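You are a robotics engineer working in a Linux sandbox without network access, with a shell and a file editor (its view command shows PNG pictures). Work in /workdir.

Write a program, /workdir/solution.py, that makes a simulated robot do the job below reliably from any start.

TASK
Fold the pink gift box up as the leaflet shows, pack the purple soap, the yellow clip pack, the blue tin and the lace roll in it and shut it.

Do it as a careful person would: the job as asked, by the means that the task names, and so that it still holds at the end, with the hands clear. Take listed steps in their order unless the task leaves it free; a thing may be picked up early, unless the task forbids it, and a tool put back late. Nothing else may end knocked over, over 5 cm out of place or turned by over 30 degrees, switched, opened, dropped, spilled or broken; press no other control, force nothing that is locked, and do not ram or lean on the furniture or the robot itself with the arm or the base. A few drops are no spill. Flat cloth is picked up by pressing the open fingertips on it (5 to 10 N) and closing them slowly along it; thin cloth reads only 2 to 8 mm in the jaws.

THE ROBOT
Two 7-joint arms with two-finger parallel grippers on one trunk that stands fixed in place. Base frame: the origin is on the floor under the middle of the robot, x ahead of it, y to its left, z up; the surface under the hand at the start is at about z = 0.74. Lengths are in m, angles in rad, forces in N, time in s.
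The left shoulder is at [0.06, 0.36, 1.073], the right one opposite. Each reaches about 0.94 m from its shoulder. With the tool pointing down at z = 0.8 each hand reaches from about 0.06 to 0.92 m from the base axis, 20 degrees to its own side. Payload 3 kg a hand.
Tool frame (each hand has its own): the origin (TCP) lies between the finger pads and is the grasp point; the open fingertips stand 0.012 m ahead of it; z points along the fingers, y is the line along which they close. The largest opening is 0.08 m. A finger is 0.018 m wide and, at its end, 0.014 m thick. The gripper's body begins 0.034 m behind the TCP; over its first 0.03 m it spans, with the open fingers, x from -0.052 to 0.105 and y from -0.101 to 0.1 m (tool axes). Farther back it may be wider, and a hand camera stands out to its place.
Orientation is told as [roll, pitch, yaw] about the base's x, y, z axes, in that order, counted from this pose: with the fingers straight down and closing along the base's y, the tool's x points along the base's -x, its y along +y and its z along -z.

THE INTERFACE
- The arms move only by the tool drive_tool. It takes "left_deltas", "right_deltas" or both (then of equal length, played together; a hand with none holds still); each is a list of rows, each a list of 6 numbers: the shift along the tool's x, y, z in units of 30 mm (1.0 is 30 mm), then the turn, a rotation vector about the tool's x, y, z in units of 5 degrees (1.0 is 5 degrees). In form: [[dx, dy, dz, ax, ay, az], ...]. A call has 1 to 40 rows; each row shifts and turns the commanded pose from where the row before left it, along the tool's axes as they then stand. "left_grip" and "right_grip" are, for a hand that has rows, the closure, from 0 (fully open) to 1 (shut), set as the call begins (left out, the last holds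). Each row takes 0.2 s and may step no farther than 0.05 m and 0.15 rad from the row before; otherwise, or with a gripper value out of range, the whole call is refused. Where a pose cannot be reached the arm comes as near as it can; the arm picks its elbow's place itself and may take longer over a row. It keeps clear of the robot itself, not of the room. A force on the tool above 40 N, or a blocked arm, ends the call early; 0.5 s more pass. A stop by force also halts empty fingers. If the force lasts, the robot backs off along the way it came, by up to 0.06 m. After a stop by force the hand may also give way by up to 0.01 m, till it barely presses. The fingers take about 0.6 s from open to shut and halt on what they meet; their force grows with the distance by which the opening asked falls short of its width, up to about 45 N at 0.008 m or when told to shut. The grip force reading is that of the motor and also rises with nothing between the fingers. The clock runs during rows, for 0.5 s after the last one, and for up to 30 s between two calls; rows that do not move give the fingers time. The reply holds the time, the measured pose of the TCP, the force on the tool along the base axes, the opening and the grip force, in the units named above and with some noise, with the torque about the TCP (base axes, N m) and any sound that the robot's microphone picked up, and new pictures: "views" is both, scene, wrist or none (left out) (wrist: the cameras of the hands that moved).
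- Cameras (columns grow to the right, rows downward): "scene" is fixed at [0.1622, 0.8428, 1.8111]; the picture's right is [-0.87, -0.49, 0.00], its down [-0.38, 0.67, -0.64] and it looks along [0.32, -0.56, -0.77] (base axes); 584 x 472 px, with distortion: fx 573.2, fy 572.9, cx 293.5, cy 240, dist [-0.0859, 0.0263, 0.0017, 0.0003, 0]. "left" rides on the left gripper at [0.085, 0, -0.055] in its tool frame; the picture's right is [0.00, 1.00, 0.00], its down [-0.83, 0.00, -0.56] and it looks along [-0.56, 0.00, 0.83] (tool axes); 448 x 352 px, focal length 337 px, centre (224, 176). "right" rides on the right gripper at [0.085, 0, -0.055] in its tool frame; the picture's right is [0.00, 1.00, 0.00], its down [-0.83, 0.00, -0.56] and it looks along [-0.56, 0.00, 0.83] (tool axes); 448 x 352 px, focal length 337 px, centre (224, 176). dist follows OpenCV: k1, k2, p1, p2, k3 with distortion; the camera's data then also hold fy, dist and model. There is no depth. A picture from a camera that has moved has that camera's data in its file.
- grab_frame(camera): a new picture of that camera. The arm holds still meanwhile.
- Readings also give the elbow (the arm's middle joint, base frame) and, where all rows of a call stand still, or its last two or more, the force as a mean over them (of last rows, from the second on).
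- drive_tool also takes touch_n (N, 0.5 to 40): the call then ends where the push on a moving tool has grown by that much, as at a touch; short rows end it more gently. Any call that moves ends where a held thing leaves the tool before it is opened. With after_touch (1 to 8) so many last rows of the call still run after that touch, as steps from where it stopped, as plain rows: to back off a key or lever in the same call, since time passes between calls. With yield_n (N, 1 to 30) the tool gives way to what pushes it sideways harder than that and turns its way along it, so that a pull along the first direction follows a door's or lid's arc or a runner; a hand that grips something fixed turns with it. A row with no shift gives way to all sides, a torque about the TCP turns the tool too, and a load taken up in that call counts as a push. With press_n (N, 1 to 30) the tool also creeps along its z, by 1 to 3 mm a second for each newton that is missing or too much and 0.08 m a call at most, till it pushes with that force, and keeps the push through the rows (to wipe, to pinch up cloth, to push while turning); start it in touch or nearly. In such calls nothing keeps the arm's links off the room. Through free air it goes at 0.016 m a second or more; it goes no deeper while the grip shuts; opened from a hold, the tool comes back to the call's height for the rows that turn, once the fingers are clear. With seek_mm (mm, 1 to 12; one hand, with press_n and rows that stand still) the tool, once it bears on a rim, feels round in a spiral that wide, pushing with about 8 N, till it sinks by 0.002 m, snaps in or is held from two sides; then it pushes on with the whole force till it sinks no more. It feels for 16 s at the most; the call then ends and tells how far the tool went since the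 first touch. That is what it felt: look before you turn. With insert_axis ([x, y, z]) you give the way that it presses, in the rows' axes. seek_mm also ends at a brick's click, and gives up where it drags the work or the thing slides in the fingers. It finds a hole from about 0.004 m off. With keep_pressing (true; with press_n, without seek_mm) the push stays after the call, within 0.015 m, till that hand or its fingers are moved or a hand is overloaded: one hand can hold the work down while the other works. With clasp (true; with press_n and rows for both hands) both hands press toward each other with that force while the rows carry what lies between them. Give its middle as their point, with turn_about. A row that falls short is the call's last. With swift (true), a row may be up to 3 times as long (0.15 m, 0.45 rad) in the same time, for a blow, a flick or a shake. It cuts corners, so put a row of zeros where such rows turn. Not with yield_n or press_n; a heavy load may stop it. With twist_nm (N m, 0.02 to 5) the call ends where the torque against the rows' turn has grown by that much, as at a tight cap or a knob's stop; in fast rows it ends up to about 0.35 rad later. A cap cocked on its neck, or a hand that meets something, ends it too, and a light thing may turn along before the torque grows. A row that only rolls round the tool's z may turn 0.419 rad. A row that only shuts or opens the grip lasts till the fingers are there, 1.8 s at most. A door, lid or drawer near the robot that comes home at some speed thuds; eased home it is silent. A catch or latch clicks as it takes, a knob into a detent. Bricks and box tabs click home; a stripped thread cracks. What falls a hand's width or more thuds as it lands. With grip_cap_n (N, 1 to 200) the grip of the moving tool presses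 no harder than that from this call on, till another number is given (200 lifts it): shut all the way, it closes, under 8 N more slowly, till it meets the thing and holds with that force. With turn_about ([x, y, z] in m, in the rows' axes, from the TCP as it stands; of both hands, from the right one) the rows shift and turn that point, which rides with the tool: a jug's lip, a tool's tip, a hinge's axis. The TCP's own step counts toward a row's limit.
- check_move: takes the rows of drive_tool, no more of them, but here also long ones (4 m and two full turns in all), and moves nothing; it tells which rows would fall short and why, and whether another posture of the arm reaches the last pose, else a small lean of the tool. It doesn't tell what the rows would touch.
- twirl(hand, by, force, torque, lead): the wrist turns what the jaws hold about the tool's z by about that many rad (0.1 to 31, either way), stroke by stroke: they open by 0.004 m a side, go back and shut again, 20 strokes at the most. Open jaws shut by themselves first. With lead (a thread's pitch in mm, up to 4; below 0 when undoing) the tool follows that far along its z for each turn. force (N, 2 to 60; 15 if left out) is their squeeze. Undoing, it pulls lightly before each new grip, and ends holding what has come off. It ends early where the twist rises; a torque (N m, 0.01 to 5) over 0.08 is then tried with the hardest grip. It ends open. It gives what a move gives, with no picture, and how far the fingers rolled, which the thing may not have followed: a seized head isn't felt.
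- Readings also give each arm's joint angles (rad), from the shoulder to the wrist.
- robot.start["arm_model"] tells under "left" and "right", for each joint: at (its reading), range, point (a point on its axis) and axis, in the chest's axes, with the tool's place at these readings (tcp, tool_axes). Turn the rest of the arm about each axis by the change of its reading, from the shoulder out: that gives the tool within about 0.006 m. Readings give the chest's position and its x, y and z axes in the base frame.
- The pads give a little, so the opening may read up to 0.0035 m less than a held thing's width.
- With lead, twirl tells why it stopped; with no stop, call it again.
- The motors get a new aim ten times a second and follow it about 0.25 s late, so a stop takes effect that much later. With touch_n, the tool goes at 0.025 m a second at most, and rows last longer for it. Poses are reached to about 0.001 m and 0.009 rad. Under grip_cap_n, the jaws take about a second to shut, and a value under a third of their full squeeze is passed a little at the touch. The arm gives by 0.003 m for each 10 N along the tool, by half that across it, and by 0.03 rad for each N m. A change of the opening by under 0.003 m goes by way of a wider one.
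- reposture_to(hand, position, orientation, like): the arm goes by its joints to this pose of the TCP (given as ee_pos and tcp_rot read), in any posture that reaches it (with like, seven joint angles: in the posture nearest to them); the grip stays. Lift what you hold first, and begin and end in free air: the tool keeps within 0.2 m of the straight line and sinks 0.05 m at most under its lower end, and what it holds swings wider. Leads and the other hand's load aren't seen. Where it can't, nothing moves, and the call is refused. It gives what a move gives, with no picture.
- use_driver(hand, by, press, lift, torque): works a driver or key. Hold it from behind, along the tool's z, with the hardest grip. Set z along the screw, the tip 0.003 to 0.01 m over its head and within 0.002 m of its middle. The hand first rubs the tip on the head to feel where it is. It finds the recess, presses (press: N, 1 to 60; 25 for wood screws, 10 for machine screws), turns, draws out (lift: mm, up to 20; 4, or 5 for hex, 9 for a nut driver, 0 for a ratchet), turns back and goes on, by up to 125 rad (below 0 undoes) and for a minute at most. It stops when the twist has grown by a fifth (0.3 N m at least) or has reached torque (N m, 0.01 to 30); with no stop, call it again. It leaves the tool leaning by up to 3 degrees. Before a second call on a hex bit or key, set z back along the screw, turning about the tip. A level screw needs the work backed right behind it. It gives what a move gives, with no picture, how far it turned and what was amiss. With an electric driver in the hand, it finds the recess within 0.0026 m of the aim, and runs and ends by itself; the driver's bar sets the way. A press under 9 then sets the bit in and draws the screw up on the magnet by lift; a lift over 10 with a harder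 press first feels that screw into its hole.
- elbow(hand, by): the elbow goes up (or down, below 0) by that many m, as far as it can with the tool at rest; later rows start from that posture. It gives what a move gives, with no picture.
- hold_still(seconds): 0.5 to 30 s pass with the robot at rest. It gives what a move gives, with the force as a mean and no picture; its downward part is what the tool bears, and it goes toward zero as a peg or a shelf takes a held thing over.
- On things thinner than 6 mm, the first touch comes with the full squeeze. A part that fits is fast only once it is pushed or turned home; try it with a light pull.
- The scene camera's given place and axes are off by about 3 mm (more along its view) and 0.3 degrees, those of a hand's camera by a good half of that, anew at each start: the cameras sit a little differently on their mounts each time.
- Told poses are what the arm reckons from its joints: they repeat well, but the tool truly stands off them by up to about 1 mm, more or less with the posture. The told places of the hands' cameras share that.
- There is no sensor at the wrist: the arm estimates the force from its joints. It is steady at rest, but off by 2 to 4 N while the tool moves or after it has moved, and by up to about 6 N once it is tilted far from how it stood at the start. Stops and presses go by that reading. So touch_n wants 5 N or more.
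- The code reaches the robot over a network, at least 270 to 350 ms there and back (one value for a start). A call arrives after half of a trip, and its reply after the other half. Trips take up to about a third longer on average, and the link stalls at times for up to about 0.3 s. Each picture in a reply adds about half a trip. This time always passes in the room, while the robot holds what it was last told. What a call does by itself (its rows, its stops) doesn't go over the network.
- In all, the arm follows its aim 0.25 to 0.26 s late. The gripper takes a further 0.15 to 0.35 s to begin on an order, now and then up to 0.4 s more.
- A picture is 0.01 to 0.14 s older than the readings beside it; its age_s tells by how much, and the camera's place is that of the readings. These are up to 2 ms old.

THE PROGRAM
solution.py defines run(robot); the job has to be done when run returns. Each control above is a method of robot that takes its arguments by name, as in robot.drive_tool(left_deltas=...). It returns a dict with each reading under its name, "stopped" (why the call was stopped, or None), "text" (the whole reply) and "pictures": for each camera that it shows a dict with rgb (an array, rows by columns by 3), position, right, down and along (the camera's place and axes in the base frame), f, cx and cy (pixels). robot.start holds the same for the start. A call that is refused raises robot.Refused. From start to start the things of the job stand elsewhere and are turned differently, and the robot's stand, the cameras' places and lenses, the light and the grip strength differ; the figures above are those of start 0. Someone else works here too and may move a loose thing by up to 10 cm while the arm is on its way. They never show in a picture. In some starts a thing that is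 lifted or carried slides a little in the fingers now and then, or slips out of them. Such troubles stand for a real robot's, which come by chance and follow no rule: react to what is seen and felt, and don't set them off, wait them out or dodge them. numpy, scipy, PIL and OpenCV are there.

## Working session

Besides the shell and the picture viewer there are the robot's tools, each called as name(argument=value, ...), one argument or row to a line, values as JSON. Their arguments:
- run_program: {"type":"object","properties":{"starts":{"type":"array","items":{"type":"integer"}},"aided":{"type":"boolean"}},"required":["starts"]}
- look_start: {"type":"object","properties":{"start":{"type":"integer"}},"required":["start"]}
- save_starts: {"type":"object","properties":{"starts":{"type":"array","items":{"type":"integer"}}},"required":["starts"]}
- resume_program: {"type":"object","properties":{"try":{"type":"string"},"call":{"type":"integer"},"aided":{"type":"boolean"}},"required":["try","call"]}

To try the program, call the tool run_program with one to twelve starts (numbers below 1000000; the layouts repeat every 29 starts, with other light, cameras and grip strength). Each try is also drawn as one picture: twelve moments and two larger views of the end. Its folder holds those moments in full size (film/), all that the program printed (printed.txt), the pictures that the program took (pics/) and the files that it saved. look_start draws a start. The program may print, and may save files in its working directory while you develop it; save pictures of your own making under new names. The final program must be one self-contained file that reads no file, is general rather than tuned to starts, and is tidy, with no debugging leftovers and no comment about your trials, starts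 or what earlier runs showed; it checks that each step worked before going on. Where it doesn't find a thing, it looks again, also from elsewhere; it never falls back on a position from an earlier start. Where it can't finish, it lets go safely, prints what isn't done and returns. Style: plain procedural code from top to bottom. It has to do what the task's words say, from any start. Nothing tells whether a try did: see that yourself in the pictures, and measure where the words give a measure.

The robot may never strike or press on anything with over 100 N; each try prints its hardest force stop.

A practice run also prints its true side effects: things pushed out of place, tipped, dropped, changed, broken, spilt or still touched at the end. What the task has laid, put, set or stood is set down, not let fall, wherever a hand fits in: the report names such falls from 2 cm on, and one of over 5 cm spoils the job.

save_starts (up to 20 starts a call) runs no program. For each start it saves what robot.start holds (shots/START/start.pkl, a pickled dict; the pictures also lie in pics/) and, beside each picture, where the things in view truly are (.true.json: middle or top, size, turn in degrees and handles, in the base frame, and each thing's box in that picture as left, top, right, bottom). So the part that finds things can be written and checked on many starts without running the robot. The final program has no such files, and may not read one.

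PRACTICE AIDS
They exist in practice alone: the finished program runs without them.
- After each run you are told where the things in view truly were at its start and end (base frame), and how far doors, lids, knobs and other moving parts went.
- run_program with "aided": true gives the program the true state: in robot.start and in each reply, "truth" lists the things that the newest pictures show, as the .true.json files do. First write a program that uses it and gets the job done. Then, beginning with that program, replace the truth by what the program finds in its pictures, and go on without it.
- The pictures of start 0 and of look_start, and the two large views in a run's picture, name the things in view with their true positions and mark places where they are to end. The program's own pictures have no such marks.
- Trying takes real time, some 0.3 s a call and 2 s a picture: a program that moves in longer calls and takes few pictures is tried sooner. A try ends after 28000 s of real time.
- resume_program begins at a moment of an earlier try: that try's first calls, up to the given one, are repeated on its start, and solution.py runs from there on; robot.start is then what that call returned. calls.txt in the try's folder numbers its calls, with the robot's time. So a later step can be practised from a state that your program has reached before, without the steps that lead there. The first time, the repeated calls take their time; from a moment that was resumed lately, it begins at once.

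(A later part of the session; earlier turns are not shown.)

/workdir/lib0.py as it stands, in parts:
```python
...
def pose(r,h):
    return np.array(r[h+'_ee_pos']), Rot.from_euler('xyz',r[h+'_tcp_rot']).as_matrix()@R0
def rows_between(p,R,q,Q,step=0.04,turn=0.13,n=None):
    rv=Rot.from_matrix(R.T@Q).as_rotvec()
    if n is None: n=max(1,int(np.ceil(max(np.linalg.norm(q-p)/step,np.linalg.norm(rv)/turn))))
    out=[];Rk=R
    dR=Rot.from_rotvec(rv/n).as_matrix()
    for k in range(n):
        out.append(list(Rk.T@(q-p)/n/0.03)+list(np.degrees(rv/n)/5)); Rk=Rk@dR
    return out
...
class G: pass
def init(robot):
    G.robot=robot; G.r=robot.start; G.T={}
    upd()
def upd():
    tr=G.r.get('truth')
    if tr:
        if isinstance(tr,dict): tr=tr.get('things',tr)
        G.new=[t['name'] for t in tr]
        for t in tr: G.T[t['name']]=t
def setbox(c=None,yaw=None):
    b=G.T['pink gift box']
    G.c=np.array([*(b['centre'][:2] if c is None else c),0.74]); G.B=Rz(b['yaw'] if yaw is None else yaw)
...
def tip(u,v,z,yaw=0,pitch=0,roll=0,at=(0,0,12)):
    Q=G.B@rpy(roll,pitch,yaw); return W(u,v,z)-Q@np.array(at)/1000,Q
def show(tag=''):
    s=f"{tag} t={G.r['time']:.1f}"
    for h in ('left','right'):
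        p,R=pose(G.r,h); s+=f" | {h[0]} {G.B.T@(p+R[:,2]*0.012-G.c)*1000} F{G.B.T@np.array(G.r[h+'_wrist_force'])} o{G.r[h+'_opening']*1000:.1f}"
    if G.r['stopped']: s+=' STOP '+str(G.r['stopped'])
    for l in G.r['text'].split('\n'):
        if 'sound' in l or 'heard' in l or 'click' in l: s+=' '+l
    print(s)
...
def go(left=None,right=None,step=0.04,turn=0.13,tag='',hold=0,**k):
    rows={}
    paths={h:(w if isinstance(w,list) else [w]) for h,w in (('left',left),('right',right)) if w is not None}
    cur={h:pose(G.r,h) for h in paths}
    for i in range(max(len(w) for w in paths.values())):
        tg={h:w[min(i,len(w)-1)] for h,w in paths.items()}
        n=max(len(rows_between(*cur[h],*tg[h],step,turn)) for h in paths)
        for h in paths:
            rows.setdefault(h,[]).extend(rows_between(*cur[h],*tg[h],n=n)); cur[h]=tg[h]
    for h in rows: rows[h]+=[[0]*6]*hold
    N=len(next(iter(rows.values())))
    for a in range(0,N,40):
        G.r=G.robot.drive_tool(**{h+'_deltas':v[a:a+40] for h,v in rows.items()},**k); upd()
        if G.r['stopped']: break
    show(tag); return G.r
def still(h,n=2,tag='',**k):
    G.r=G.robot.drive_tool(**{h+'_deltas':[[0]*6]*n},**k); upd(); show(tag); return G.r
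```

View /workdir/tmp/m0.png

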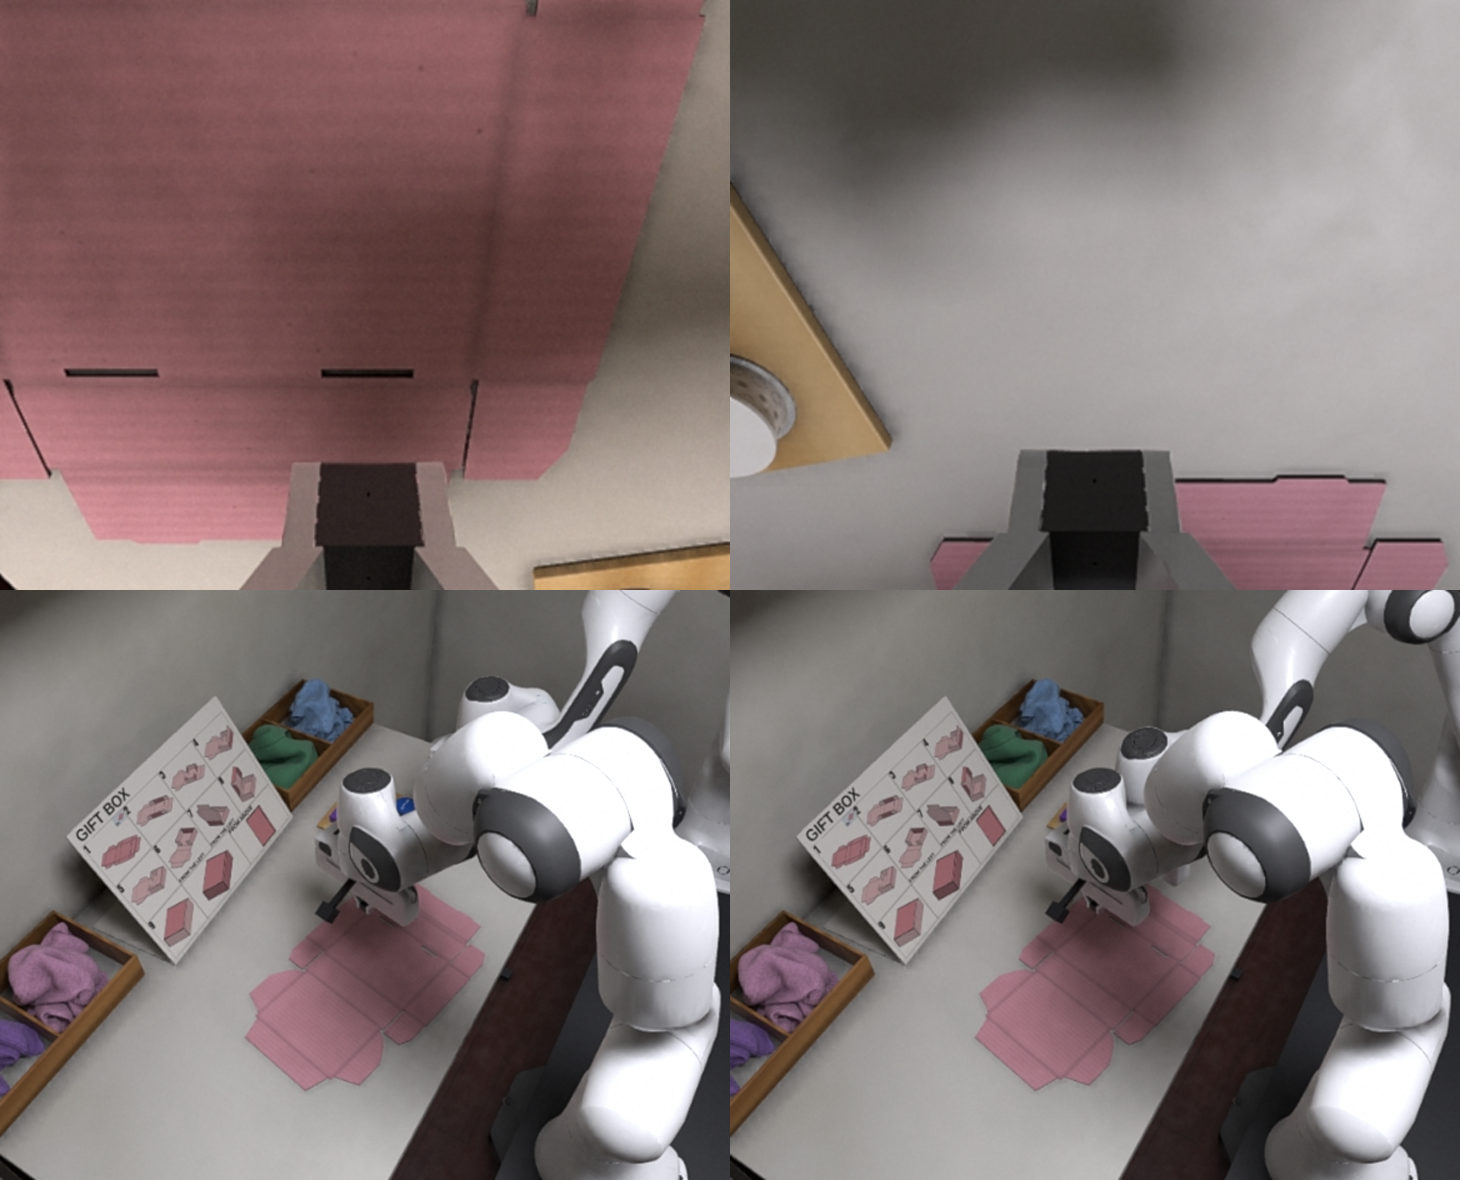

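```bash
cd /workdir
python3 - <<'E'
s=open('lib0.py').read()
s=s.replace("G.T={}\n","G.T={}\n    G.cmd={h:pose(G.r,h) for h in ('left','right')}\n")
s=s.replace("cur={h:pose(G.r,h) for h in paths}","cur={h:G.cmd[h] for h in paths}")
s=s.replace("        if G.r['stopped']: break\n","        if G.r['stopped']: break\n    for h in paths: G.cmd[h]=pose(G.r,h) if G.r['stopped'] else cur[h]\n")
s=s.replace("s+=' STOP '+str(G.r['stopped'])","s+=' STOP '+str(G.r['stopped'])[:90]")
s+='''
def J(): print('      ',np.round(G.r['left_joint angles'],2).tolist(),np.round(G.r['right_joint angles'],2).tolist())
def chk(h,t):
    r=G.robot.check_move(**{h+'_deltas':rows_between(*G.cmd[h],*t)}); print('CHK',r['text'][:300])
def shift(h,d):
    p,R=G.cmd[h]; return p+G.B@np.array(d)/1000,R
def A(*names,cam='scene',tag=''):
    r=G.robot.grab_frame(camera=cam); G.r=dict(G.r,**r); upd()
    b=G.T['pink gift box']
    print('   ',tag,'box',G.B.T@(np.array(b['centre'])-G.c)*1000,b['yaw'],b['tilt'],{k[14:]:round(G.T[k]['now']) for k in G.new if 'now' in G.T[k] and (abs(G.T[k]['now'])>0.6 or k[14:] in names)})
'''
open('lib0.py','w').write(s)
E
cat > e1.py <<'E'
def run(robot):
    init(robot); setbox()
    go(left=tip(-60,0,100,0,0),right=tip(165,0,100,180,0),left_grip=1,right_grip=1);J()
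    go(left=tip(-75,0,8,0,0),right=tip(156,0,8,180,0));J()
    go(left=tip(-75,0,-2,0,0),right=tip(156,0,1.0,180,0),step=0.003,hold=2)
    go(right=tip(148,0,1.0,180,0),step=0.003,hold=2)
    go(right=[tip(147.5,0,6,180,0),tip(144,0,15,180,0),tip(138,0,22,180,0)],step=0.003,hold=2); A()
    go(right=tip(160,0,22,180,0),step=0.005,hold=2); A()
    go(right=tip(160,0,1,180,0),step=0.005,hold=2)
    go(right=tip(148,0,1.0,180,0),step=0.003,hold=2);A()
    go(right=[tip(147.5,0,6,180,0),tip(144,0,15,180,0),tip(138,0,22,180,0)],step=0.003,hold=2); A()
    for u,z in ((120,25),(110,25),(102,25),(90,30),(75,30),(65,25),(60,15),(55,10)):
        go(right=tip(u,0,z,180,0),step=0.005,hold=3,tag='fold'); A()
        go(right=[tip(max(u,100),0,max(z,25),180,0),tip(160,0,25,180,0)],step=0.01,hold=2,tag='release'); A()
        go(right=[tip(160,0,10,180,0),tip(135,0,10,180,0),tip(max(u,102),0,25,180,0)],step=0.01,hold=0)
    go(right=tip(160,0,25,180,0),step=0.01,hold=2,tag='release'); A()
    robot.hold_still(seconds=30);A()
    robot.hold_still(seconds=30);A()
E
cat lib0.py e1.py > solution.py
```

```text
(no output)
```

run_program(
  starts=[2],
  aided=true,
)

```text
start 2: the program ran to its end; ended at 161 s after 59 calls; force stops 1, the hardest at 40 N; side effects: gift box is still touched; picture: runs/007_start2/film.png
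truly, at the start (base frame, m): pink gift box middle [0.531, 0.086, 0.741], turned -102.0 degrees; purple soap middle [0.638, -0.267, 0.757], turned 89.0 degrees; pink gift box inside top [0.533, 0.085, 0.743], turned -102.0 degrees; yellow clip pack middle [0.64, -0.183, 0.756], turned 89.0 degrees; blue tin middle [0.731, -0.184, 0.757], turned 89.0 degrees; lace roll middle [0.729, -0.268, 0.757], turned 89.0 degrees; pink gift box left back ear middle [0.644, 0.18, 0.741], turned to 0.0 degrees (shut 90.0, open 0.0); pink gift box left lid wing middle [0.729, 0.151, 0.741], turned to 0.0 degrees (shut 90.0, open 0.0); pink gift box back wall middle [0.62, 0.067, 0.741], turned to -0.0 degrees (shut 90.0, open 0.0); pink gift box left side middle [0.555, 0.199, 0.741], turned to 0.0 degrees (shut 90.0, open 0.0); pink gift box lid middle [0.704, 0.049, 0.741], turned to -0.0 degrees (shut 90.0, open 0.0); board of goods middle [0.682, -0.226, 0.744], turned 89.0 degrees; pink gift box right side middle [0.507, -0.028, 0.741], turned to 0.0 degrees (shut 90.0, open 0.0); pink gift box lid flap middle [0.784, 0.032, 0.741], turned to 0.0 degrees (shut 90.0, open 0.0); pink gift box left front ear middle [0.465, 0.218, 0.741], turned to -0.0 degrees (shut 90.0, open 0.0); pink gift box right back ear middle [0.596, -0.047, 0.741], turned to 0.0 degrees (shut 90.0, open 0.0)
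truly, at the end (base frame, m): pink gift box middle [0.546, 0.165, 0.741], turned -113.0 degrees; pink gift box inside top [0.547, 0.164, 0.743], turned -113.0 degrees; pink gift box back wall middle [0.63, 0.129, 0.741], turned to 0.0 degrees (shut 90.0, open 0.0); pink gift box front wall middle [0.462, 0.201, 0.741], turned to -0.0 degrees (shut 90.0, open 0.0); pink gift box right side middle [0.504, 0.068, 0.762], turned to 55.6 degrees (shut 90.0, open 0.0); pink gift box left side middle [0.591, 0.272, 0.742], turned to 0.5 degrees (shut 90.0, open 0.0); pink gift box wall top middle [0.436, 0.211, 0.741], turned to 0.0 degrees (shut 90.0, open 0.0); pink gift box right back ear middle [0.588, 0.032, 0.762], turned to 0.0 degrees (shut 90.0, open 0.0); pink gift box right front ear middle [0.419, 0.104, 0.762], turned to -0.0 degrees (shut 90.0, open 0.0); pink gift box left back ear middle [0.674, 0.236, 0.742], turned to 0.0 degrees (shut 90.0, open 0.0); pink gift box inner wall middle [0.411, 0.222, 0.742], turned to 0.0 degrees (shut 90.0, open 0.0); pink gift box left front ear middle [0.506, 0.308, 0.742], turned to -0.0 degrees (shut 90.0, open 0.0); pink gift box lid middle [0.709, 0.095, 0.741], turned to -0.0 degrees (shut 90.0, open 0.0); pink gift box right lid wing middle [0.67, -0.003, 0.742], turned to 0.0 degrees (shut 90.0, open 0.0); pink gift box left lid wing middle [0.753, 0.191, 0.742], turned to 0.1 degrees (shut 90.0, open 0.0); board of goods middle [0.682, -0.226, 0.744], turned 89.0 degrees
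truly, parts that move: pink gift box left back ear turns from 90 (shut) to 0 (open) degrees: 0 at the start, 0 to 0.1 on the way, 0 at the end; pink gift box left lid wing turns from 90 (shut) to 0 (open) degrees: 0 at the start, 0 to 0.1 on the way, 0.1 at the end; pink gift box back wall turns from 90 (shut) to 0 (open) degrees: -0 at the start, -0 to 0.2 on the way, 0 at the end; pink gift box left side turns from 90 (shut) to 0 (open) degrees: 0 at the start, 0 to 0.6 on the way, 0.5 at the end; pink gift box lid turns from 90 (shut) to 0 (open) degrees: -0 at the start, -0 to -0 on the way, -0 at the end; pink gift box right side turns from 90 (shut) to 0 (open) degrees: 0 at the start, 0 to 93.1 on the way, 55.6 at the end; pink gift box lid flap turns from 90 (shut) to 0 (open) degrees: 0 at the start, 0 to 0 on the way, 0 at the end; pink gift box left front ear turns from 90 (shut) to 0 (open) degrees: -0 at the start, -0 to -0 on the way, -0 at the end
ld t=49.5 | l [-76.2   2.1   3. ] F[-4.6  1.9 11.1] o0.0 | r [91.3  0.4 30.8] F[ 5.  -0.4 -0.7] o0.0
     box [-9.8  3.   1. ] -103.0 0 {'right side': 93}
release t=53.0 | l [-76.1   2.1   3. ] F[-6.4  1.3 10.5] o0.0 | r [160.1   0.4  26.2] F[-1.7 -0.2  0.1] o0.0
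     box [-9.8  3.   1. ] -103.0 0 {'right side': 49}
 t=56.0 | l [-75.9   2.2   3. ] F[-6.3  0.7 11.4] o0.0 | r [102.9  -0.1  26.4] F[ 1.9  0.2 -1.3] o0.0
fold t=58.1 | l [-76.7   2.1   3.2] F[ 0.3 -0.9 -0.4] o12.2 | r [81.1 -0.6 29.5] F[-0.1 -0.7 -0.6] o0.0 STOP stopped in row 7 (left hand): the force on the tool passed its limit at 40 N (the readings
     box [-39.6  -1.3   2. ] -107.0 0 {'right side': 70}
release t=61.7 | l [-76.5   2.1   3.1] F[ 1.4 -0.7 -0.6] o0.0 | r [160.2   1.   25.1] F[0.2 0.4 0.6] o0.0
     box [-40.6  -1.5   1. ] -107.0 0 {'right side': 56}
 t=64.8 | l [-76.5   2.1   3.1] F[ 0.3 -0.9 -0.4] o0.0 | r [102.5   0.9  25.1] F[0.3 0.2 0.2] o0.0
fold t=67.9 | l [-76.6   2.1   3.1] F[-1.4 -1.4 -0.6] o0.0 | r [66.3  1.4 25.3] F[ 2.  -0.5  1.2] o0.0
     box [-63.1  -1.2   1. ] -110.0 0 {'right side': 61}
release t=71.6 | l [-76.5   2.2   3.1] F[ 0.1 -1.  -1.2] o0.0 | r [160.8   0.5  25.4] F[0.9 0.1 0.5] o0.0
     box [-63.1  -1.2   1. ] -110.0 0 {'right side': 56}
 t=74.7 | l [-76.5   2.1   3.1] F[-0.5  0.2 -2.7] o0.0 | r [102.7   0.4  25.5] F[ 0.3  0.3 -0.4] o0.0
fold t=77.9 | l [-76.5   2.1   3.1] F[-0.7  1.  -0.2] o0.0 | r [60.2  1.  15.1] F[ 0.5  0.  -0.4] o0.0
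     box [-73.1  -2.3   1. ] -112.0 0 {'right side': 60}
release t=81.8 | l [-76.6   2.1   3.1] F[-0.1 -1.1  0.9] o0.0 | r [160.2   0.8  25.7] F[-1.4 -0.3  0.9] o0.0
     box [-73.1  -2.3   1. ] -112.0 0 {'right side': 56}
 t=84.9 | l [-76.5   2.1   3.2] F[ 0.6  0.1 -2.3] o0.0 | r [101.8   0.9  25.9] F[ 0.9 -0.8 -0.2] o0.0
fold t=88.3 | l [-76.6   2.2   3.1] F[-3.1  1.8 -1.9] o0.0 | r [55.7  0.7 10.6] F[ 0.6  0.2 -0.2] o0.0
     box [-80.4  -1.8   1. ] -113.0 0 {'right side': 59}
release t=92.3 | l [-76.5   2.1   3.1] F[ 0.2 -1.5 -1.7] o0.0 | r [160.1   1.2  26. ] F[-0.6 -0.6  0.2] o0.0
     box [-80.4  -1.8   1. ] -113.0 0 {'right side': 56}
 t=95.4 | l [-76.5   2.1   3.1] F[-0.2  0.2  0.7] o0.0 | r [102.2   0.7  26.4] F[-0.5 -0.3  0.3] o0.0
release t=97.8 | l [-76.6   2.1   3.1] F[-1.2  0.3  0.4] o0.0 | r [160.3   1.   26. ] F[-0.5  0.5 -0.2] o0.0
     box [-80.4  -1.8   1. ] -113.0 0 {'right side': 56}
     box [-80.4  -1.8   1. ] -113.0 0 {'right side': 56}
     box [-80.4  -1.8   1. ] -113.0 0 {'right side': 56}
```

```bash
cd /workdir; cat > last.sh <<'E'
#!/bin/bash
d=$(ls -d runs/*_* | sort -V | tail -1); echo $d; cat $d/printed.txt | cut -c1-${1:-260}
E
chmod +x last.sh; ./last.sh | grep -v "^ t="
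```

```text
runs/007_start2
       [0.15, 0.32, 0.26, 2.3, -0.16, 0.53, -1.25] [0.31, 0.3, 0.25, 2.32, -0.15, 0.53, -0.68]
       [0.18, 0.55, 0.17, 2.26, -0.27, 0.35, -1.2] [0.38, 0.55, 0.17, 2.25, -0.26, 0.35, -0.58]
     box [-2.4  1.5  1. ] -102.0 0 {'right side': 24}
     box [-1.4  1.7  1. ] -102.0 0 {'right side': 7}
     box [-1.4  1.7  1. ] -102.0 0 {'right side': 7}
     box [-1.4  1.7  1. ] -102.0 0 {'right side': 33}
fold t=25.9 | l [-78.5   1.7   3.1] F[-9.1 -0.6  9.5] o0.0 | r [125.    1.8  30.5] F[18.7 -1.3 13.4] o0.0
     box [-9.8  3.   1. ] -102.0 0 {'right side': 47}
release t=28.9 | l [-76.5   1.7   3.3] F[-3.7 -1.7  9.9] o0.0 | r [159.7   0.3  26. ] F[-0.1  0.3  0.1] o0.0
     box [-8.7  2.2  1. ] -103.0 0 {'right side': 22}
fold t=33.6 | l [-77.7   1.9   3.3] F[-7.2 -1.3  9.6] o0.0 | r [110.9   1.2  27.7] F[5.3 1.4 4.9] o0.0
     box [-10.8   2.8   1. ] -102.0 0 {'right side': 67}
release t=36.4 | l [-76.4   2.    3. ] F[-4.9 -0.6  8.4] o0.0 | r [159.9   0.   26. ] F[0.2 1.  0.8] o0.0
     box [-9.6  2.   1. ] -103.0 0 {'right side': 33}
fold t=41.2 | l [-76.7   2.1   3. ] F[-4.3  0.   9.9] o0.0 | r [102.    1.4  31.1] F[ 6.4 -0.9 11.7] o0.0
     box [-10.8   2.8   1. ] -103.0 0 {'right side': 78}
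release t=44.3 | l [-76.3   2.2   3. ] F[-4.3  0.1  9.8] o0.0 | r [160.1  -0.2  26.1] F[-0.4  0.4 -0.2] o0.0
     box [-9.8  3.   1. ] -103.0 0 {'right side': 40}
fold t=49.5 | l [-76.2   2.1   3. ] F[-4.6  1.9 11.1] o0.0 | r [91.3  0.4 30.8] F[ 5.  -0.4 -0.7] o0.0
     box [-9.8  3.   1. ] -103.0 0 {'right side': 93}
release t=53.0 | l [-76.1   2.1   3. ] F[-6.4  1.3 10.5] o0.0 | r [160.1   0.4  26.2] F[-1.7 -0.2  0.1] o0.0
     box [-9.8  3.   1. ] -103.0 0 {'right side': 49}
fold t=58.1 | l [-76.7   2.1   3.2] F[ 0.3 -0.9 -0.4] o12.2 | r [81.1 -0.6 29.5] F[-0.1 -0.7 -0.6] o0.0 STOP stopped in row 7 (left hand): the force on the tool passed its limit at 40 N (the readings
     box [-39.6  -1.3   2. ] -107.0 0 {'right side': 70}
release t=61.7 | l [-76.5   2.1   3.1] F[ 1.4 -0.7 -0.6] o0.0 | r [160.2   1.   25.1] F[0.2 0.4 0.6] o0.0
     box [-40.6  -1.5   1. ] -107.0 0 {'right side': 56}
fold t=67.9 | l [-76.6   2.1   3.1] F[-1.4 -1.4 -0.6] o0.0 | r [66.3  1.4 25.3] F[ 2.  -0.5  1.2] o0.0
     box [-63.1  -1.2   1. ] -110.0 0 {'right side': 61}
release t=71.6 | l [-76.5   2.2   3.1] F[ 0.1 -1.  -1.2] o0.0 | r [160.8   0.5  25.4] F[0.9 0.1 0.5] o0.0
     box [-63.1  -1.2   1. ] -110.0 0 {'right side': 56}
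fold t=77.9 | l [-76.5   2.1   3.1] F[-0.7  1.  -0.2] o0.0 | r [60.2  1.  15.1] F[ 0.5  0.  -0.4] o0.0
     box [-73.1  -2.3   1. ] -112.0 0 {'right side': 60}
release t=81.8 | l [-76.6   2.1   3.1] F[-0.1 -1.1  0.9] o0.0 | r [160.2   0.8  25.7] F[-1.4 -0.3  0.9] o0.0
     box [-73.1  -2.3   1. ] -112.0 0 {'right side': 56}
fold t=88.3 | l [-76.6   2.2   3.1] F[-3.1  1.8 -1.9] o0.0 | r [55.7  0.7 10.6] F[ 0.6  0.2 -0.2] o0.0
     box [-80.4  -1.8   1. ] -113.0 0 {'right side': 59}
release t=92.3 | l [-76.5   2.1   3.1] F[ 0.2 -1.5 -1.7] o0.0 | r [160.1   1.2  26. ] F[-0.6 -0.6  0.2] o0.0
     box [-80.4  -1.8   1. ] -113.0 0 {'right side': 56}
release t=97.8 | l [-76.6   2.1   3.1] F[-1.2  0.3  0.4] o0.0 | r [160.3   1.   26. ] F[-0.5  0.5 -0.2] o0.0
     box [-80.4  -1.8   1. ] -113.0 0 {'right side': 56}
     box [-80.4  -1.8   1. ] -113.0 0 {'right side': 56}
     box [-80.4  -1.8   1. ] -113.0 0 {'right side': 56}
```

```bash
cd /workdir; grep STOP runs/007_start2/printed.txt; ls runs/007_start2/pics | grep png | tr '\n' ' '; python3 - <<'E'
import cv2,glob,numpy as np
f=sorted(glob.glob('runs/007_start2/pics/*scene.png'))[1:]
ims=[cv2.resize(cv2.imread(x)[130:420,130:450],None,fx=1.6,fy=1.6,interpolation=cv2.INTER_CUBIC) for x in [f[i] for i in (4,8,10,11,12,13)]]
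cv2.imwrite('tmp/m0.png',np.vstack([np.hstack(ims[:3]),np.hstack(ims[3:6])]))
E
```

```text
fold t=58.1 | l [-76.7   2.1   3.2] F[ 0.3 -0.9 -0.4] o12.2 | r [81.1 -0.6 29.5] F[-0.1 -0.7 -0.6] o0.0 STOP stopped in row 7 (left hand): the force on the tool passed its limit at 40 N (the readings
000_left.png 000_right.png 000_scene.png 008_scene.png 010_scene.png 013_scene.png 015_scene.png 017_scene.png 019_scene.png 022_scene.png 024_scene.png 027_scene.png 029_scene.png 032_scene.png 034_scene.png 037_scene.png 039_scene.png 043_scene.png 045_scene.png 049_scene.png 051_scene.png 055_scene.png 057_scene.png 061_scene.png 064_scene.png 067_scene.png 
```

View /workdir/tmp/m0.png

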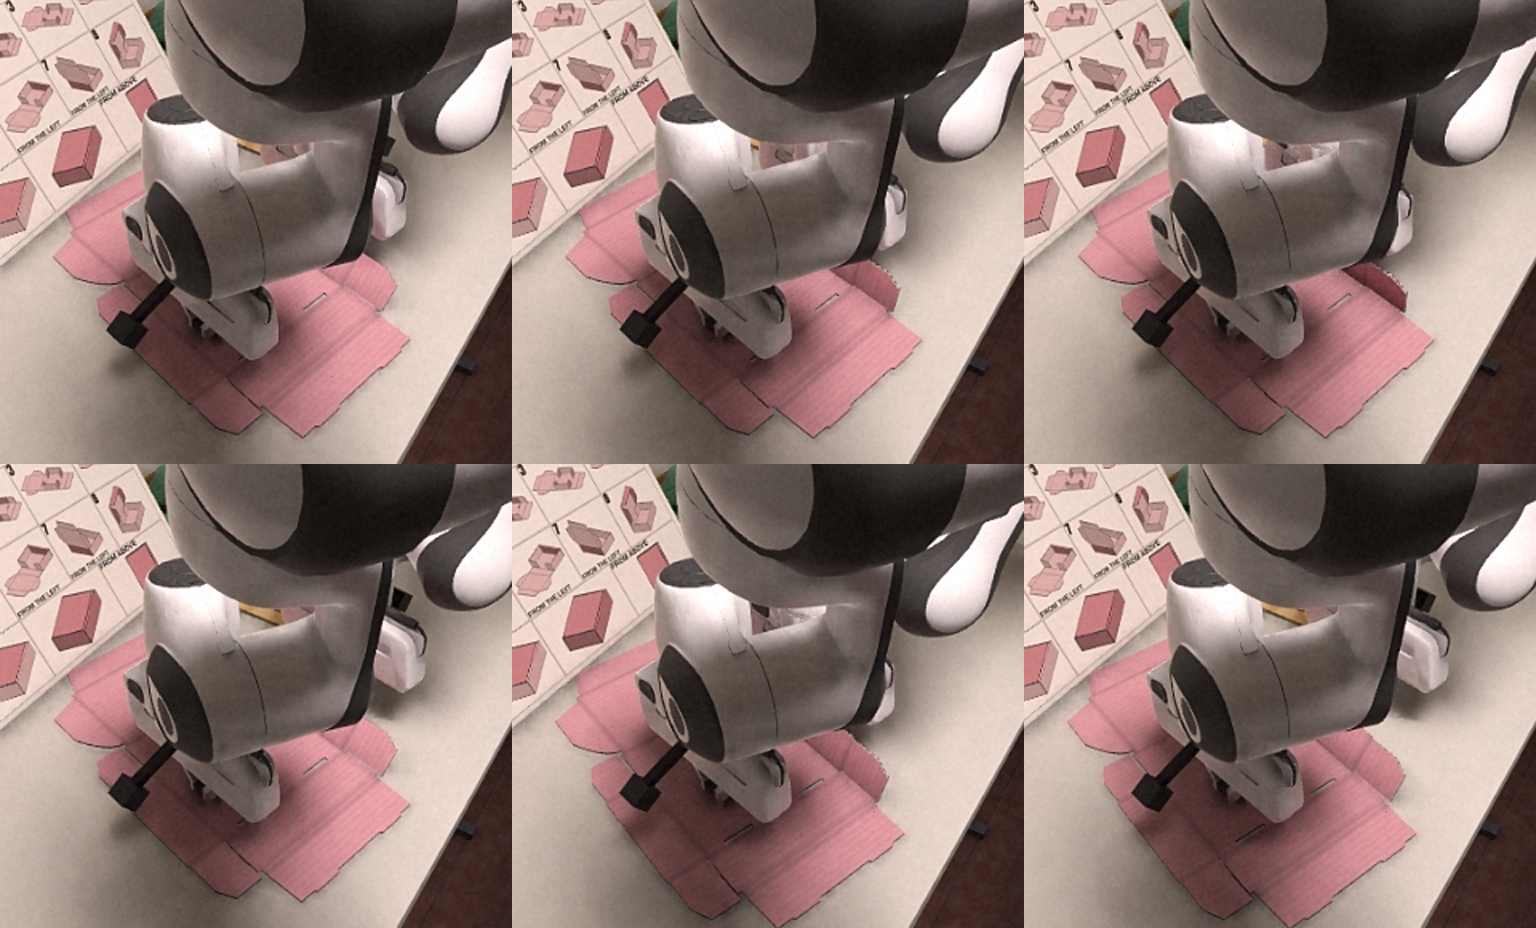

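```bash
cd /workdir; sed -i "s/\[:90\]/[:400]/" lib0.py; cat > e1.py <<'E'
def run(robot):
    init(robot); setbox()
    def arc(a,r=49.0,dz=0): return tip(91.5+9+r*np.cos(np.radians(a))-1.5*(a<15),0,1.0+r*np.sin(np.radians(a))-dz,180,0)
    go(left=tip(-60,0,100,0,0),right=tip(165,0,100,180,0),left_grip=1,right_grip=1)
    go(left=tip(-75,0,8,0,0),right=tip(156,0,8,180,0))
    go(left=tip(-75,0,-4,0,0),right=tip(156,0,1.0,180,0),step=0.003,hold=2)
    go(right=tip(148,0,1.0,180,0),step=0.003,hold=2)
    go(right=[arc(a,48) for a in range(5,46,5)],step=0.005,hold=2); A()
    go(right=[arc(a,48) for a in range(50,61,5)]+[tip(101,0,42,180)],step=0.005,hold=2); A()
    for a in (95,100,105,110,115,120,130,140,150):
        r=go(right=arc(a,40),step=0.003,hold=3,tag=f'fold {a}'); A()
        if r['stopped']: break
        if a in (105,120,130,140,150):
            go(right=[arc(b,40) for b in range(a,89,-10)]+[tip(160,0,40,180,0)],step=0.01,hold=2,tag='release'); A()
            go(right=[arc(b,40) for b in range(90,a,10)],step=0.01)
    go(right=[tip(100,0,40,180,0),tip(160,0,40,180,0)],step=0.01,hold=2,tag='release'); A()
E
cat lib0.py e1.py > solution.py
```

```text
(no output)
```

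run_program(
  starts=[2],
  aided=true,
)

```text
start 2: the program ran to its end; ended at 76 s after 43 calls; force stops 0; side effects: gift box is still touched; picture: runs/008_start2/film.png
truly, at the start (base frame, m): pink gift box middle [0.531, 0.086, 0.741], turned -102.0 degrees; purple soap middle [0.638, -0.267, 0.757], turned 89.0 degrees; pink gift box inside top [0.533, 0.085, 0.743], turned -102.0 degrees; yellow clip pack middle [0.64, -0.183, 0.756], turned 89.0 degrees; blue tin middle [0.731, -0.184, 0.757], turned 89.0 degrees; lace roll middle [0.729, -0.268, 0.757], turned 89.0 degrees; pink gift box left back ear middle [0.644, 0.18, 0.741], turned to 0.0 degrees (shut 90.0, open 0.0); pink gift box left lid wing middle [0.729, 0.151, 0.741], turned to 0.0 degrees (shut 90.0, open 0.0); pink gift box back wall middle [0.62, 0.067, 0.741], turned to -0.0 degrees (shut 90.0, open 0.0); pink gift box left side middle [0.555, 0.199, 0.741], turned to 0.0 degrees (shut 90.0, open 0.0); pink gift box lid middle [0.704, 0.049, 0.741], turned to -0.0 degrees (shut 90.0, open 0.0); board of goods middle [0.682, -0.226, 0.744], turned 89.0 degrees; pink gift box right side middle [0.507, -0.028, 0.741], turned to 0.0 degrees (shut 90.0, open 0.0); pink gift box lid flap middle [0.784, 0.032, 0.741], turned to 0.0 degrees (shut 90.0, open 0.0); pink gift box left front ear middle [0.465, 0.218, 0.741], turned to -0.0 degrees (shut 90.0, open 0.0); pink gift box right back ear middle [0.596, -0.047, 0.741], turned to 0.0 degrees (shut 90.0, open 0.0)
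truly, at the end (base frame, m): pink gift box middle [0.533, 0.085, 0.741], turned -102.0 degrees; pink gift box left side middle [0.557, 0.199, 0.742], turned to 0.7 degrees (shut 90.0, open 0.0); pink gift box right side middle [0.509, -0.029, 0.742], turned to -0.0 degrees (shut 90.0, open 0.0); pink gift box left back ear middle [0.646, 0.179, 0.742], turned to 0.1 degrees (shut 90.0, open 0.0); pink gift box left front ear middle [0.467, 0.218, 0.742], turned to 0.0 degrees (shut 90.0, open 0.0); pink gift box right front ear middle [0.418, -0.009, 0.742], turned to -0.0 degrees (shut 90.0, open 0.0); pink gift box right back ear middle [0.597, -0.047, 0.742], turned to 0.0 degrees (shut 90.0, open 0.0); pink gift box back wall middle [0.622, 0.066, 0.742], turned to 0.1 degrees (shut 90.0, open 0.0); pink gift box front wall middle [0.444, 0.104, 0.742], turned to 0.0 degrees (shut 90.0, open 0.0); pink gift box wall top middle [0.416, 0.11, 0.742], turned to -0.0 degrees (shut 90.0, open 0.0); pink gift box inner wall middle [0.39, 0.116, 0.742], turned to -0.0 degrees (shut 90.0, open 0.0); pink gift box left lid wing middle [0.731, 0.15, 0.742], turned to 0.1 degrees (shut 90.0, open 0.0); pink gift box lid middle [0.706, 0.048, 0.742], turned to -0.1 degrees (shut 90.0, open 0.0); pink gift box right lid wing middle [0.687, -0.056, 0.742], turned to 0.0 degrees (shut 90.0, open 0.0); board of goods middle [0.682, -0.226, 0.744], turned 89.0 degrees; pink gift box lid flap middle [0.786, 0.031, 0.742], turned to 0.0 degrees (shut 90.0, open 0.0)
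truly, parts that move: pink gift box left back ear turns from 90 (shut) to 0 (open) degrees: 0 at the start, 0 to 0.1 on the way, 0.1 at the end; pink gift box left lid wing turns from 90 (shut) to 0 (open) degrees: 0 at the start, 0 to 0.1 on the way, 0.1 at the end; pink gift box back wall turns from 90 (shut) to 0 (open) degrees: -0 at the start, -0 to 0.1 on the way, 0.1 at the end; pink gift box left side turns from 90 (shut) to 0 (open) degrees: 0 at the start, 0 to 0.8 on the way, 0.7 at the end; pink gift box lid turns from 90 (shut) to 0 (open) degrees: -0 at the start, -0.1 to -0 on the way, -0.1 at the end; pink gift box right side turns from 90 (shut) to 0 (open) degrees: 0 at the start, 0 to 0 on the way, -0 at the end; pink gift box lid flap turns from 90 (shut) to 0 (open) degrees: 0 at the start, 0 to 0 on the way, 0 at the end; pink gift box left front ear turns from 90 (shut) to 0 (open) degrees: -0 at the start, -0 to -0 on the way, 0 at the end
4.9   1.9   3.2] F[-2.4 -1.6 16. ] o0.0 | r [90.5  0.2 39.7] F[ 0.3 -0.5  0.6] o0.0
     box [-0.4  2.   1. ] -102.0 0 {'left side': 1}
release t=26.0 | l [-74.9   1.9   3.2] F[-2.4 -2.9 15.4] o0.0 | r [160.4   0.1  40.1] F[-0.1 -0.3  0.9] o0.0
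     box [0.6 2.2 1. ] -102.0 0 {'left side': 1}
 t=28.8 | l [-74.8   2.    3.2] F[-1.5 -2.8 15.3] o0.0 | r [93.7  0.3 40.9] F[0.7 0.7 0.1] o0.0
fold 110 t=30.8 | l [-74.8   2.    3.2] F[-1.4 -2.1 15.2] o0.0 | r [88.   0.3 38.9] F[ 0.3 -0.   0.7] o0.0
     box [0.6 2.2 1. ] -102.0 0 {'left side': 1}
fold 115 t=33.1 | l [-74.8   2.    3.2] F[-2.  -2.5 14.8] o0.0 | r [84.3  0.4 38.1] F[ 0.3 -0.3  0.6] o0.0
     box [0.6 2.2 1. ] -102.0 0 {'left side': 1}
fold 120 t=35.4 | l [-74.7   2.1   3.2] F[-2.1 -2.1 14.8] o0.0 | r [81.   0.2 36.1] F[ 0.9 -0.6  0.2] o0.0
     box [0.6 2.2 1. ] -102.0 0 {'left side': 1}
release t=39.0 | l [-74.7   2.2   3.2] F[-2.4 -2.7 15.3] o0.0 | r [160.4   0.7  40.3] F[-0.9  0.6 -0.3] o0.0
     box [0.6 2.2 1. ] -102.0 0 {'left side': 1}
 t=42.0 | l [-74.7   2.2   3.2] F[-1.5 -1.5 16.7] o0.0 | r [87.8  0.6 39.3] F[ 1.2 -0.6  0.5] o0.0
fold 130 t=44.4 | l [-74.6   2.3   3.1] F[-2.1 -1.3 15.6] o0.0 | r [75.8 -0.  32.2] F[0.9 0.5 0.1] o0.0
     box [0.6 2.2 1. ] -102.0 0 {'left side': 1}
release t=48.3 | l [-74.6   2.4   3.1] F[-2.7  0.  16.1] o0.0 | r [161.2  -0.1  40.5] F[-0.3  0.3  0.7] o0.0
     box [0.6 2.2 1. ] -102.0 0 {'left side': 1}
 t=51.5 | l [-74.6   2.4   3.1] F[-3.3 -0.2 15.3] o0.0 | r [81.  -0.  35.5] F[ 0.6 -0.3  0.8] o0.0
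fold 140 t=53.9 | l [-74.5   2.4   3.1] F[-3.6  0.2 14.7] o0.0 | r [71.3  0.7 26.9] F[-0.4 -0.4  0.2] o0.0
     box [0.6 2.2 1. ] -102.0 0 {'left side': 1}
release t=58.0 | l [-74.5   2.4   3.1] F[-3.  -0.8 15.3] o0.0 | r [160.3  -0.2  40. ] F[-0.9 -0.5 -0.2] o0.0
     box [0.6 2.2 1. ] -102.0 0 {'left side': 1}
 t=61.3 | l [-74.6   2.5   3.1] F[-1.6 -1.2 14.8] o0.0 | r [75.2  0.6 31.7] F[1.2 0.3 1. ] o0.0
fold 150 t=63.7 | l [-74.6   2.5   3.1] F[-2.5 -1.1 14.6] o0.0 | r [66.3  0.7 21.9] F[0.2 0.9 0.6] o0.0
     box [0.6 2.2 1. ] -102.0 0 {'left side': 1}
release t=68.1 | l [-74.5   2.5   3.1] F[-1.6 -1.9 14.3] o0.0 | r [160.3  -0.2  40.4] F[-1.3 -0.6  0.3] o0.0
     box [0.6 2.2 1. ] -102.0 0 {'left side': 1}
 t=71.6 | l [-74.5   2.5   3.1] F[-0.7 -2.4 15.1] o0.0 | r [70.6 -0.1 27. ] F[0.3 0.6 1.3] o0.0
release t=74.8 | l [-74.5   2.5   3.1] F[-1.3 -1.3 13.6] o0.0 | r [160.5   0.   40.5] F[-0.5  0.6 -0.2] o0.0
     box [0.6 2.2 1. ] -102.0 0 {'left side': 1}
```

```bash
cd /workdir; ./last.sh 500 | head -24
```

```text
runs/008_start2
 t=3.5 | l [-59.9   0.2 100.7] F[-1.5  1.  -1.2] o0.0 | r [165.5   0.  100. ] F[ 0.3 -0.   1.2] o0.0
 t=4.9 | l [-74.5  -0.2   8.5] F[-1.2  1.6 -0.7] o0.0 | r [155.9   0.5   9. ] F[-0.4 -0.2  1.9] o0.0
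 t=7.1 | l [-74.7   0.8   2.8] F[-2.8 -5.7 17.2] o0.0 | r [156.2   0.2   1.5] F[-0.2 -0.4  0.1] o0.0
 t=8.9 | l [-74.9   1.1   2.8] F[-1.8 -5.4 17.4] o0.0 | r [150.5   0.4   1. ] F[ 5.8 -0.8  2. ] o0.0
 t=12.0 | l [-75.1   1.6   3.2] F[-3.7 -4.1 14.8] o0.0 | r [134.4  -0.2  34.9] F[ 0.5  0.5 -0.9] o0.0
     box [-0.2  1.   1. ] -102.0 0 {'left side': 1}
 t=15.5 | l [-75.    1.7   3.2] F[-3.4 -3.5 14.4] o0.0 | r [100.9   0.4  42.3] F[ 0.1 -0.2  0.4] o0.0
     box [-0.2  1.   1. ] -102.0 0 {'left side': 1}
fold 95 t=18.0 | l [-74.9   1.8   3.2] F[-2.6 -3.3 14.7] o0.0 | r [97.3 -0.1 41.2] F[ 0.6 -0.3  0.7] o0.0
     box [-0.2  1.   1. ] -102.0 0 {'left side': 1}
fold 100 t=20.3 | l [-74.9   1.8   3.2] F[-2.4 -2.6 15.1] o0.0 | r [93.8  0.3 40.8] F[-0.1 -0.5  0.5] o0.0
     box [-0.4  2.   1. ] -102.0 0 {'left side': 1}
fold 105 t=22.5 | l [-74.9   1.9   3.2] F[-2.4 -1.6 16. ] o0.0 | r [90.5  0.2 39.7] F[ 0.3 -0.5  0.6] o0.0
     box [-0.4  2.   1. ] -102.0 0 {'left side': 1}
release t=26.0 | l [-74.9   1.9   3.2] F[-2.4 -2.9 15.4] o0.0 | r [160.4   0.1  40.1] F[-0.1 -0.3  0.9] o0.0
     box [0.6 2.2 1. ] -102.0 0 {'left side': 1}
 t=28.8 | l [-74.8   2.    3.2] F[-1.5 -2.8 15.3] o0.0 | r [93.7  0.3 40.9] F[0.7 0.7 0.1] o0.0
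fold 110 t=30.8 | l [-74.8   2.    3.2] F[-1.4 -2.1 15.2] o0.0 | r [88.   0.3 38.9] F[ 0.3 -0.   0.7] o0.0
     box [0.6 2.2 1. ] -102.0 0 {'left side': 1}
fold 115 t=33.1 | l [-74.8   2.    3.2] F[-2.  -2.5 14.8] o0.0 | r [84.3  0.4 38.1] F[ 0.3 -0.3  0.6] o0.0
     box [0.6 2.2 1. ] -102.0 0 {'left side': 1}
fold 120 t=35.4 | l [-74.7   2.1   3.2] F[-2.1 -2.1 14.8] o0.0 | r [81.   0.2 36.1] F[ 0.9 -0.6  0.2] o0.0
     box [0.6 2.2 1. ] -102.0 0 {'left side': 1}
```

```bash
cd /workdir; cat > e1.py <<'E'
def run(robot):
    init(robot); setbox()
    def arc(a,r=49.0,dz=0): return tip(91.5+9+r*np.cos(np.radians(a)),0,0.3+r*np.sin(np.radians(a))-dz,180,0)
    go(left=tip(-60,0,100,0,0),right=tip(165,0,100,180,0),left_grip=1,right_grip=1)
    go(left=tip(-75,0,8,0,0),right=tip(156,0,8,180,0))
    go(left=tip(-75,0,-6,0,0),right=tip(156,0,0.3,180,0),step=0.003,hold=2)
    go(right=tip(146.5,0,0.3,180,0),step=0.003,hold=2)
    go(right=[arc(a,46) for a in range(5,11,5)],step=0.005,hold=2); A()
    go(right=[arc(a,46) for a in range(15,21,5)],step=0.005,hold=2); A()
    go(right=[arc(a,46) for a in range(25,46,5)],step=0.005,hold=2); A()
    go(right=[arc(a,47) for a in range(50,61,5)]+[tip(101,0,42,180)],step=0.005,hold=2); A()
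    for a in (100,105,110,115,120,130,140,150):
        r=go(right=arc(a,40),step=0.003,hold=3,tag=f'fold {a}'); A()
        if r['stopped']: break
        if a in (105,120,130,140,150):
            go(right=[arc(b,40) for b in range(a,89,-10)]+[tip(160,0,40,180,0)],step=0.01,hold=2,tag='release'); A()
            go(right=[arc(b,40) for b in range(90,a,10)],step=0.01)
    go(right=[tip(100,0,40,180,0),tip(160,0,40,180,0)],step=0.01,hold=2,tag='release'); A()
    print('\n'*3+'.'*2500)
E
cat lib0.py e1.py > solution.py
```

```text
(no output)
```

run_program(
  starts=[2],
  aided=true,
)

```text
start 2: the program ran to its end; ended at 77 s after 45 calls; force stops 0; side effects: gift box is still touched; picture: runs/009_start2/film.png
truly, at the start (base frame, m): pink gift box middle [0.531, 0.086, 0.741], turned -102.0 degrees; purple soap middle [0.638, -0.267, 0.757], turned 89.0 degrees; pink gift box inside top [0.533, 0.085, 0.743], turned -102.0 degrees; yellow clip pack middle [0.64, -0.183, 0.756], turned 89.0 degrees; blue tin middle [0.731, -0.184, 0.757], turned 89.0 degrees; lace roll middle [0.729, -0.268, 0.757], turned 89.0 degrees; pink gift box left back ear middle [0.644, 0.18, 0.741], turned to 0.0 degrees (shut 90.0, open 0.0); pink gift box left lid wing middle [0.729, 0.151, 0.741], turned to 0.0 degrees (shut 90.0, open 0.0); pink gift box back wall middle [0.62, 0.067, 0.741], turned to -0.0 degrees (shut 90.0, open 0.0); pink gift box left side middle [0.555, 0.199, 0.741], turned to 0.0 degrees (shut 90.0, open 0.0); pink gift box lid middle [0.704, 0.049, 0.741], turned to -0.0 degrees (shut 90.0, open 0.0); board of goods middle [0.682, -0.226, 0.744], turned 89.0 degrees; pink gift box right side middle [0.507, -0.028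, 0.741], turned to 0.0 degrees (shut 90.0, open 0.0); pink gift box lid flap middle [0.784, 0.032, 0.741], turned to 0.0 degrees (shut 90.0, open 0.0); pink gift box left front ear middle [0.465, 0.218, 0.741], turned to -0.0 degrees (shut 90.0, open 0.0); pink gift box right back ear middle [0.596, -0.047, 0.741], turned to 0.0 degrees (shut 90.0, open 0.0)
truly, at the end (base frame, m): pink gift box middle [0.533, 0.085, 0.741], turned -102.0 degrees; pink gift box left side middle [0.557, 0.199, 0.742], turned to 0.2 degrees (shut 90.0, open 0.0); pink gift box right side middle [0.509, -0.027, 0.749], turned to 16.8 degrees (shut 90.0, open 0.0); pink gift box left back ear middle [0.646, 0.18, 0.742], turned to 0.1 degrees (shut 90.0, open 0.0); pink gift box left front ear middle [0.467, 0.218, 0.742], turned to 0.0 degrees (shut 90.0, open 0.0); pink gift box right front ear middle [0.419, -0.008, 0.749], turned to -0.0 degrees (shut 90.0, open 0.0); pink gift box right back ear middle [0.598, -0.046, 0.749], turned to 0.0 degrees (shut 90.0, open 0.0); pink gift box back wall middle [0.622, 0.066, 0.741], turned to 0.1 degrees (shut 90.0, open 0.0); pink gift box front wall middle [0.444, 0.104, 0.742], turned to 0.0 degrees (shut 90.0, open 0.0); pink gift box wall top middle [0.417, 0.11, 0.742], turned to -0.0 degrees (shut 90.0, open 0.0); pink gift box inner wall middle [0.39, 0.116, 0.742], turned to -0.0 degrees (shut 90.0, open 0.0); pink gift box left lid wing middle [0.731, 0.151, 0.741], turned to 0.0 degrees (shut 90.0, open 0.0); pink gift box lid middle [0.706, 0.048, 0.742], turned to -0.1 degrees (shut 90.0, open 0.0); pink gift box right lid wing middle [0.687, -0.055, 0.742], turned to -0.0 degrees (shut 90.0, open 0.0); board of goods middle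 [0.682, -0.226, 0.744], turned 89.0 degrees; pink gift box lid flap middle [0.786, 0.031, 0.742], turned to -0.0 degrees (shut 90.0, open 0.0)
truly, parts that move: pink gift box left back ear turns from 90 (shut) to 0 (open) degrees: 0 at the start, 0 to 0.1 on the way, 0.1 at the end; pink gift box left lid wing turns from 90 (shut) to 0 (open) degrees: 0 at the start, 0 to 0 on the way, 0 at the end; pink gift box back wall turns from 90 (shut) to 0 (open) degrees: -0 at the start, -0 to 0.1 on the way, 0.1 at the end; pink gift box left side turns from 90 (shut) to 0 (open) degrees: 0 at the start, 0 to 0.2 on the way, 0.2 at the end; pink gift box lid turns from 90 (shut) to 0 (open) degrees: -0 at the start, -0.1 to -0 on the way, -0.1 at the end; pink gift box right side turns from 90 (shut) to 0 (open) degrees: 0 at the start, 0 to 40.4 on the way, 16.8 at the end; pink gift box lid flap turns from 90 (shut) to 0 (open) degrees: 0 at the start, 0 to 0 on the way, -0 at the end; pink gift box left front ear turns from 90 (shut) to 0 (open) degrees: -0 at the start, -0 to -0 on the way, 0 at the end
..........................................................................................................................................................................................................................................................................................................................................................................................................................................................................................................................................................................................................................................................................................................................................................................................................................................................................................................................................................................................................................................................................................................................................................................................................................................................................................................................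.........................................................................................................................................................................................................................................................................................................................................................................................................................................................................................................................................................................................................................................................................................................................................................................................................................................................................................................................................................................................................................................................................................................................................................................................................................................................................
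```

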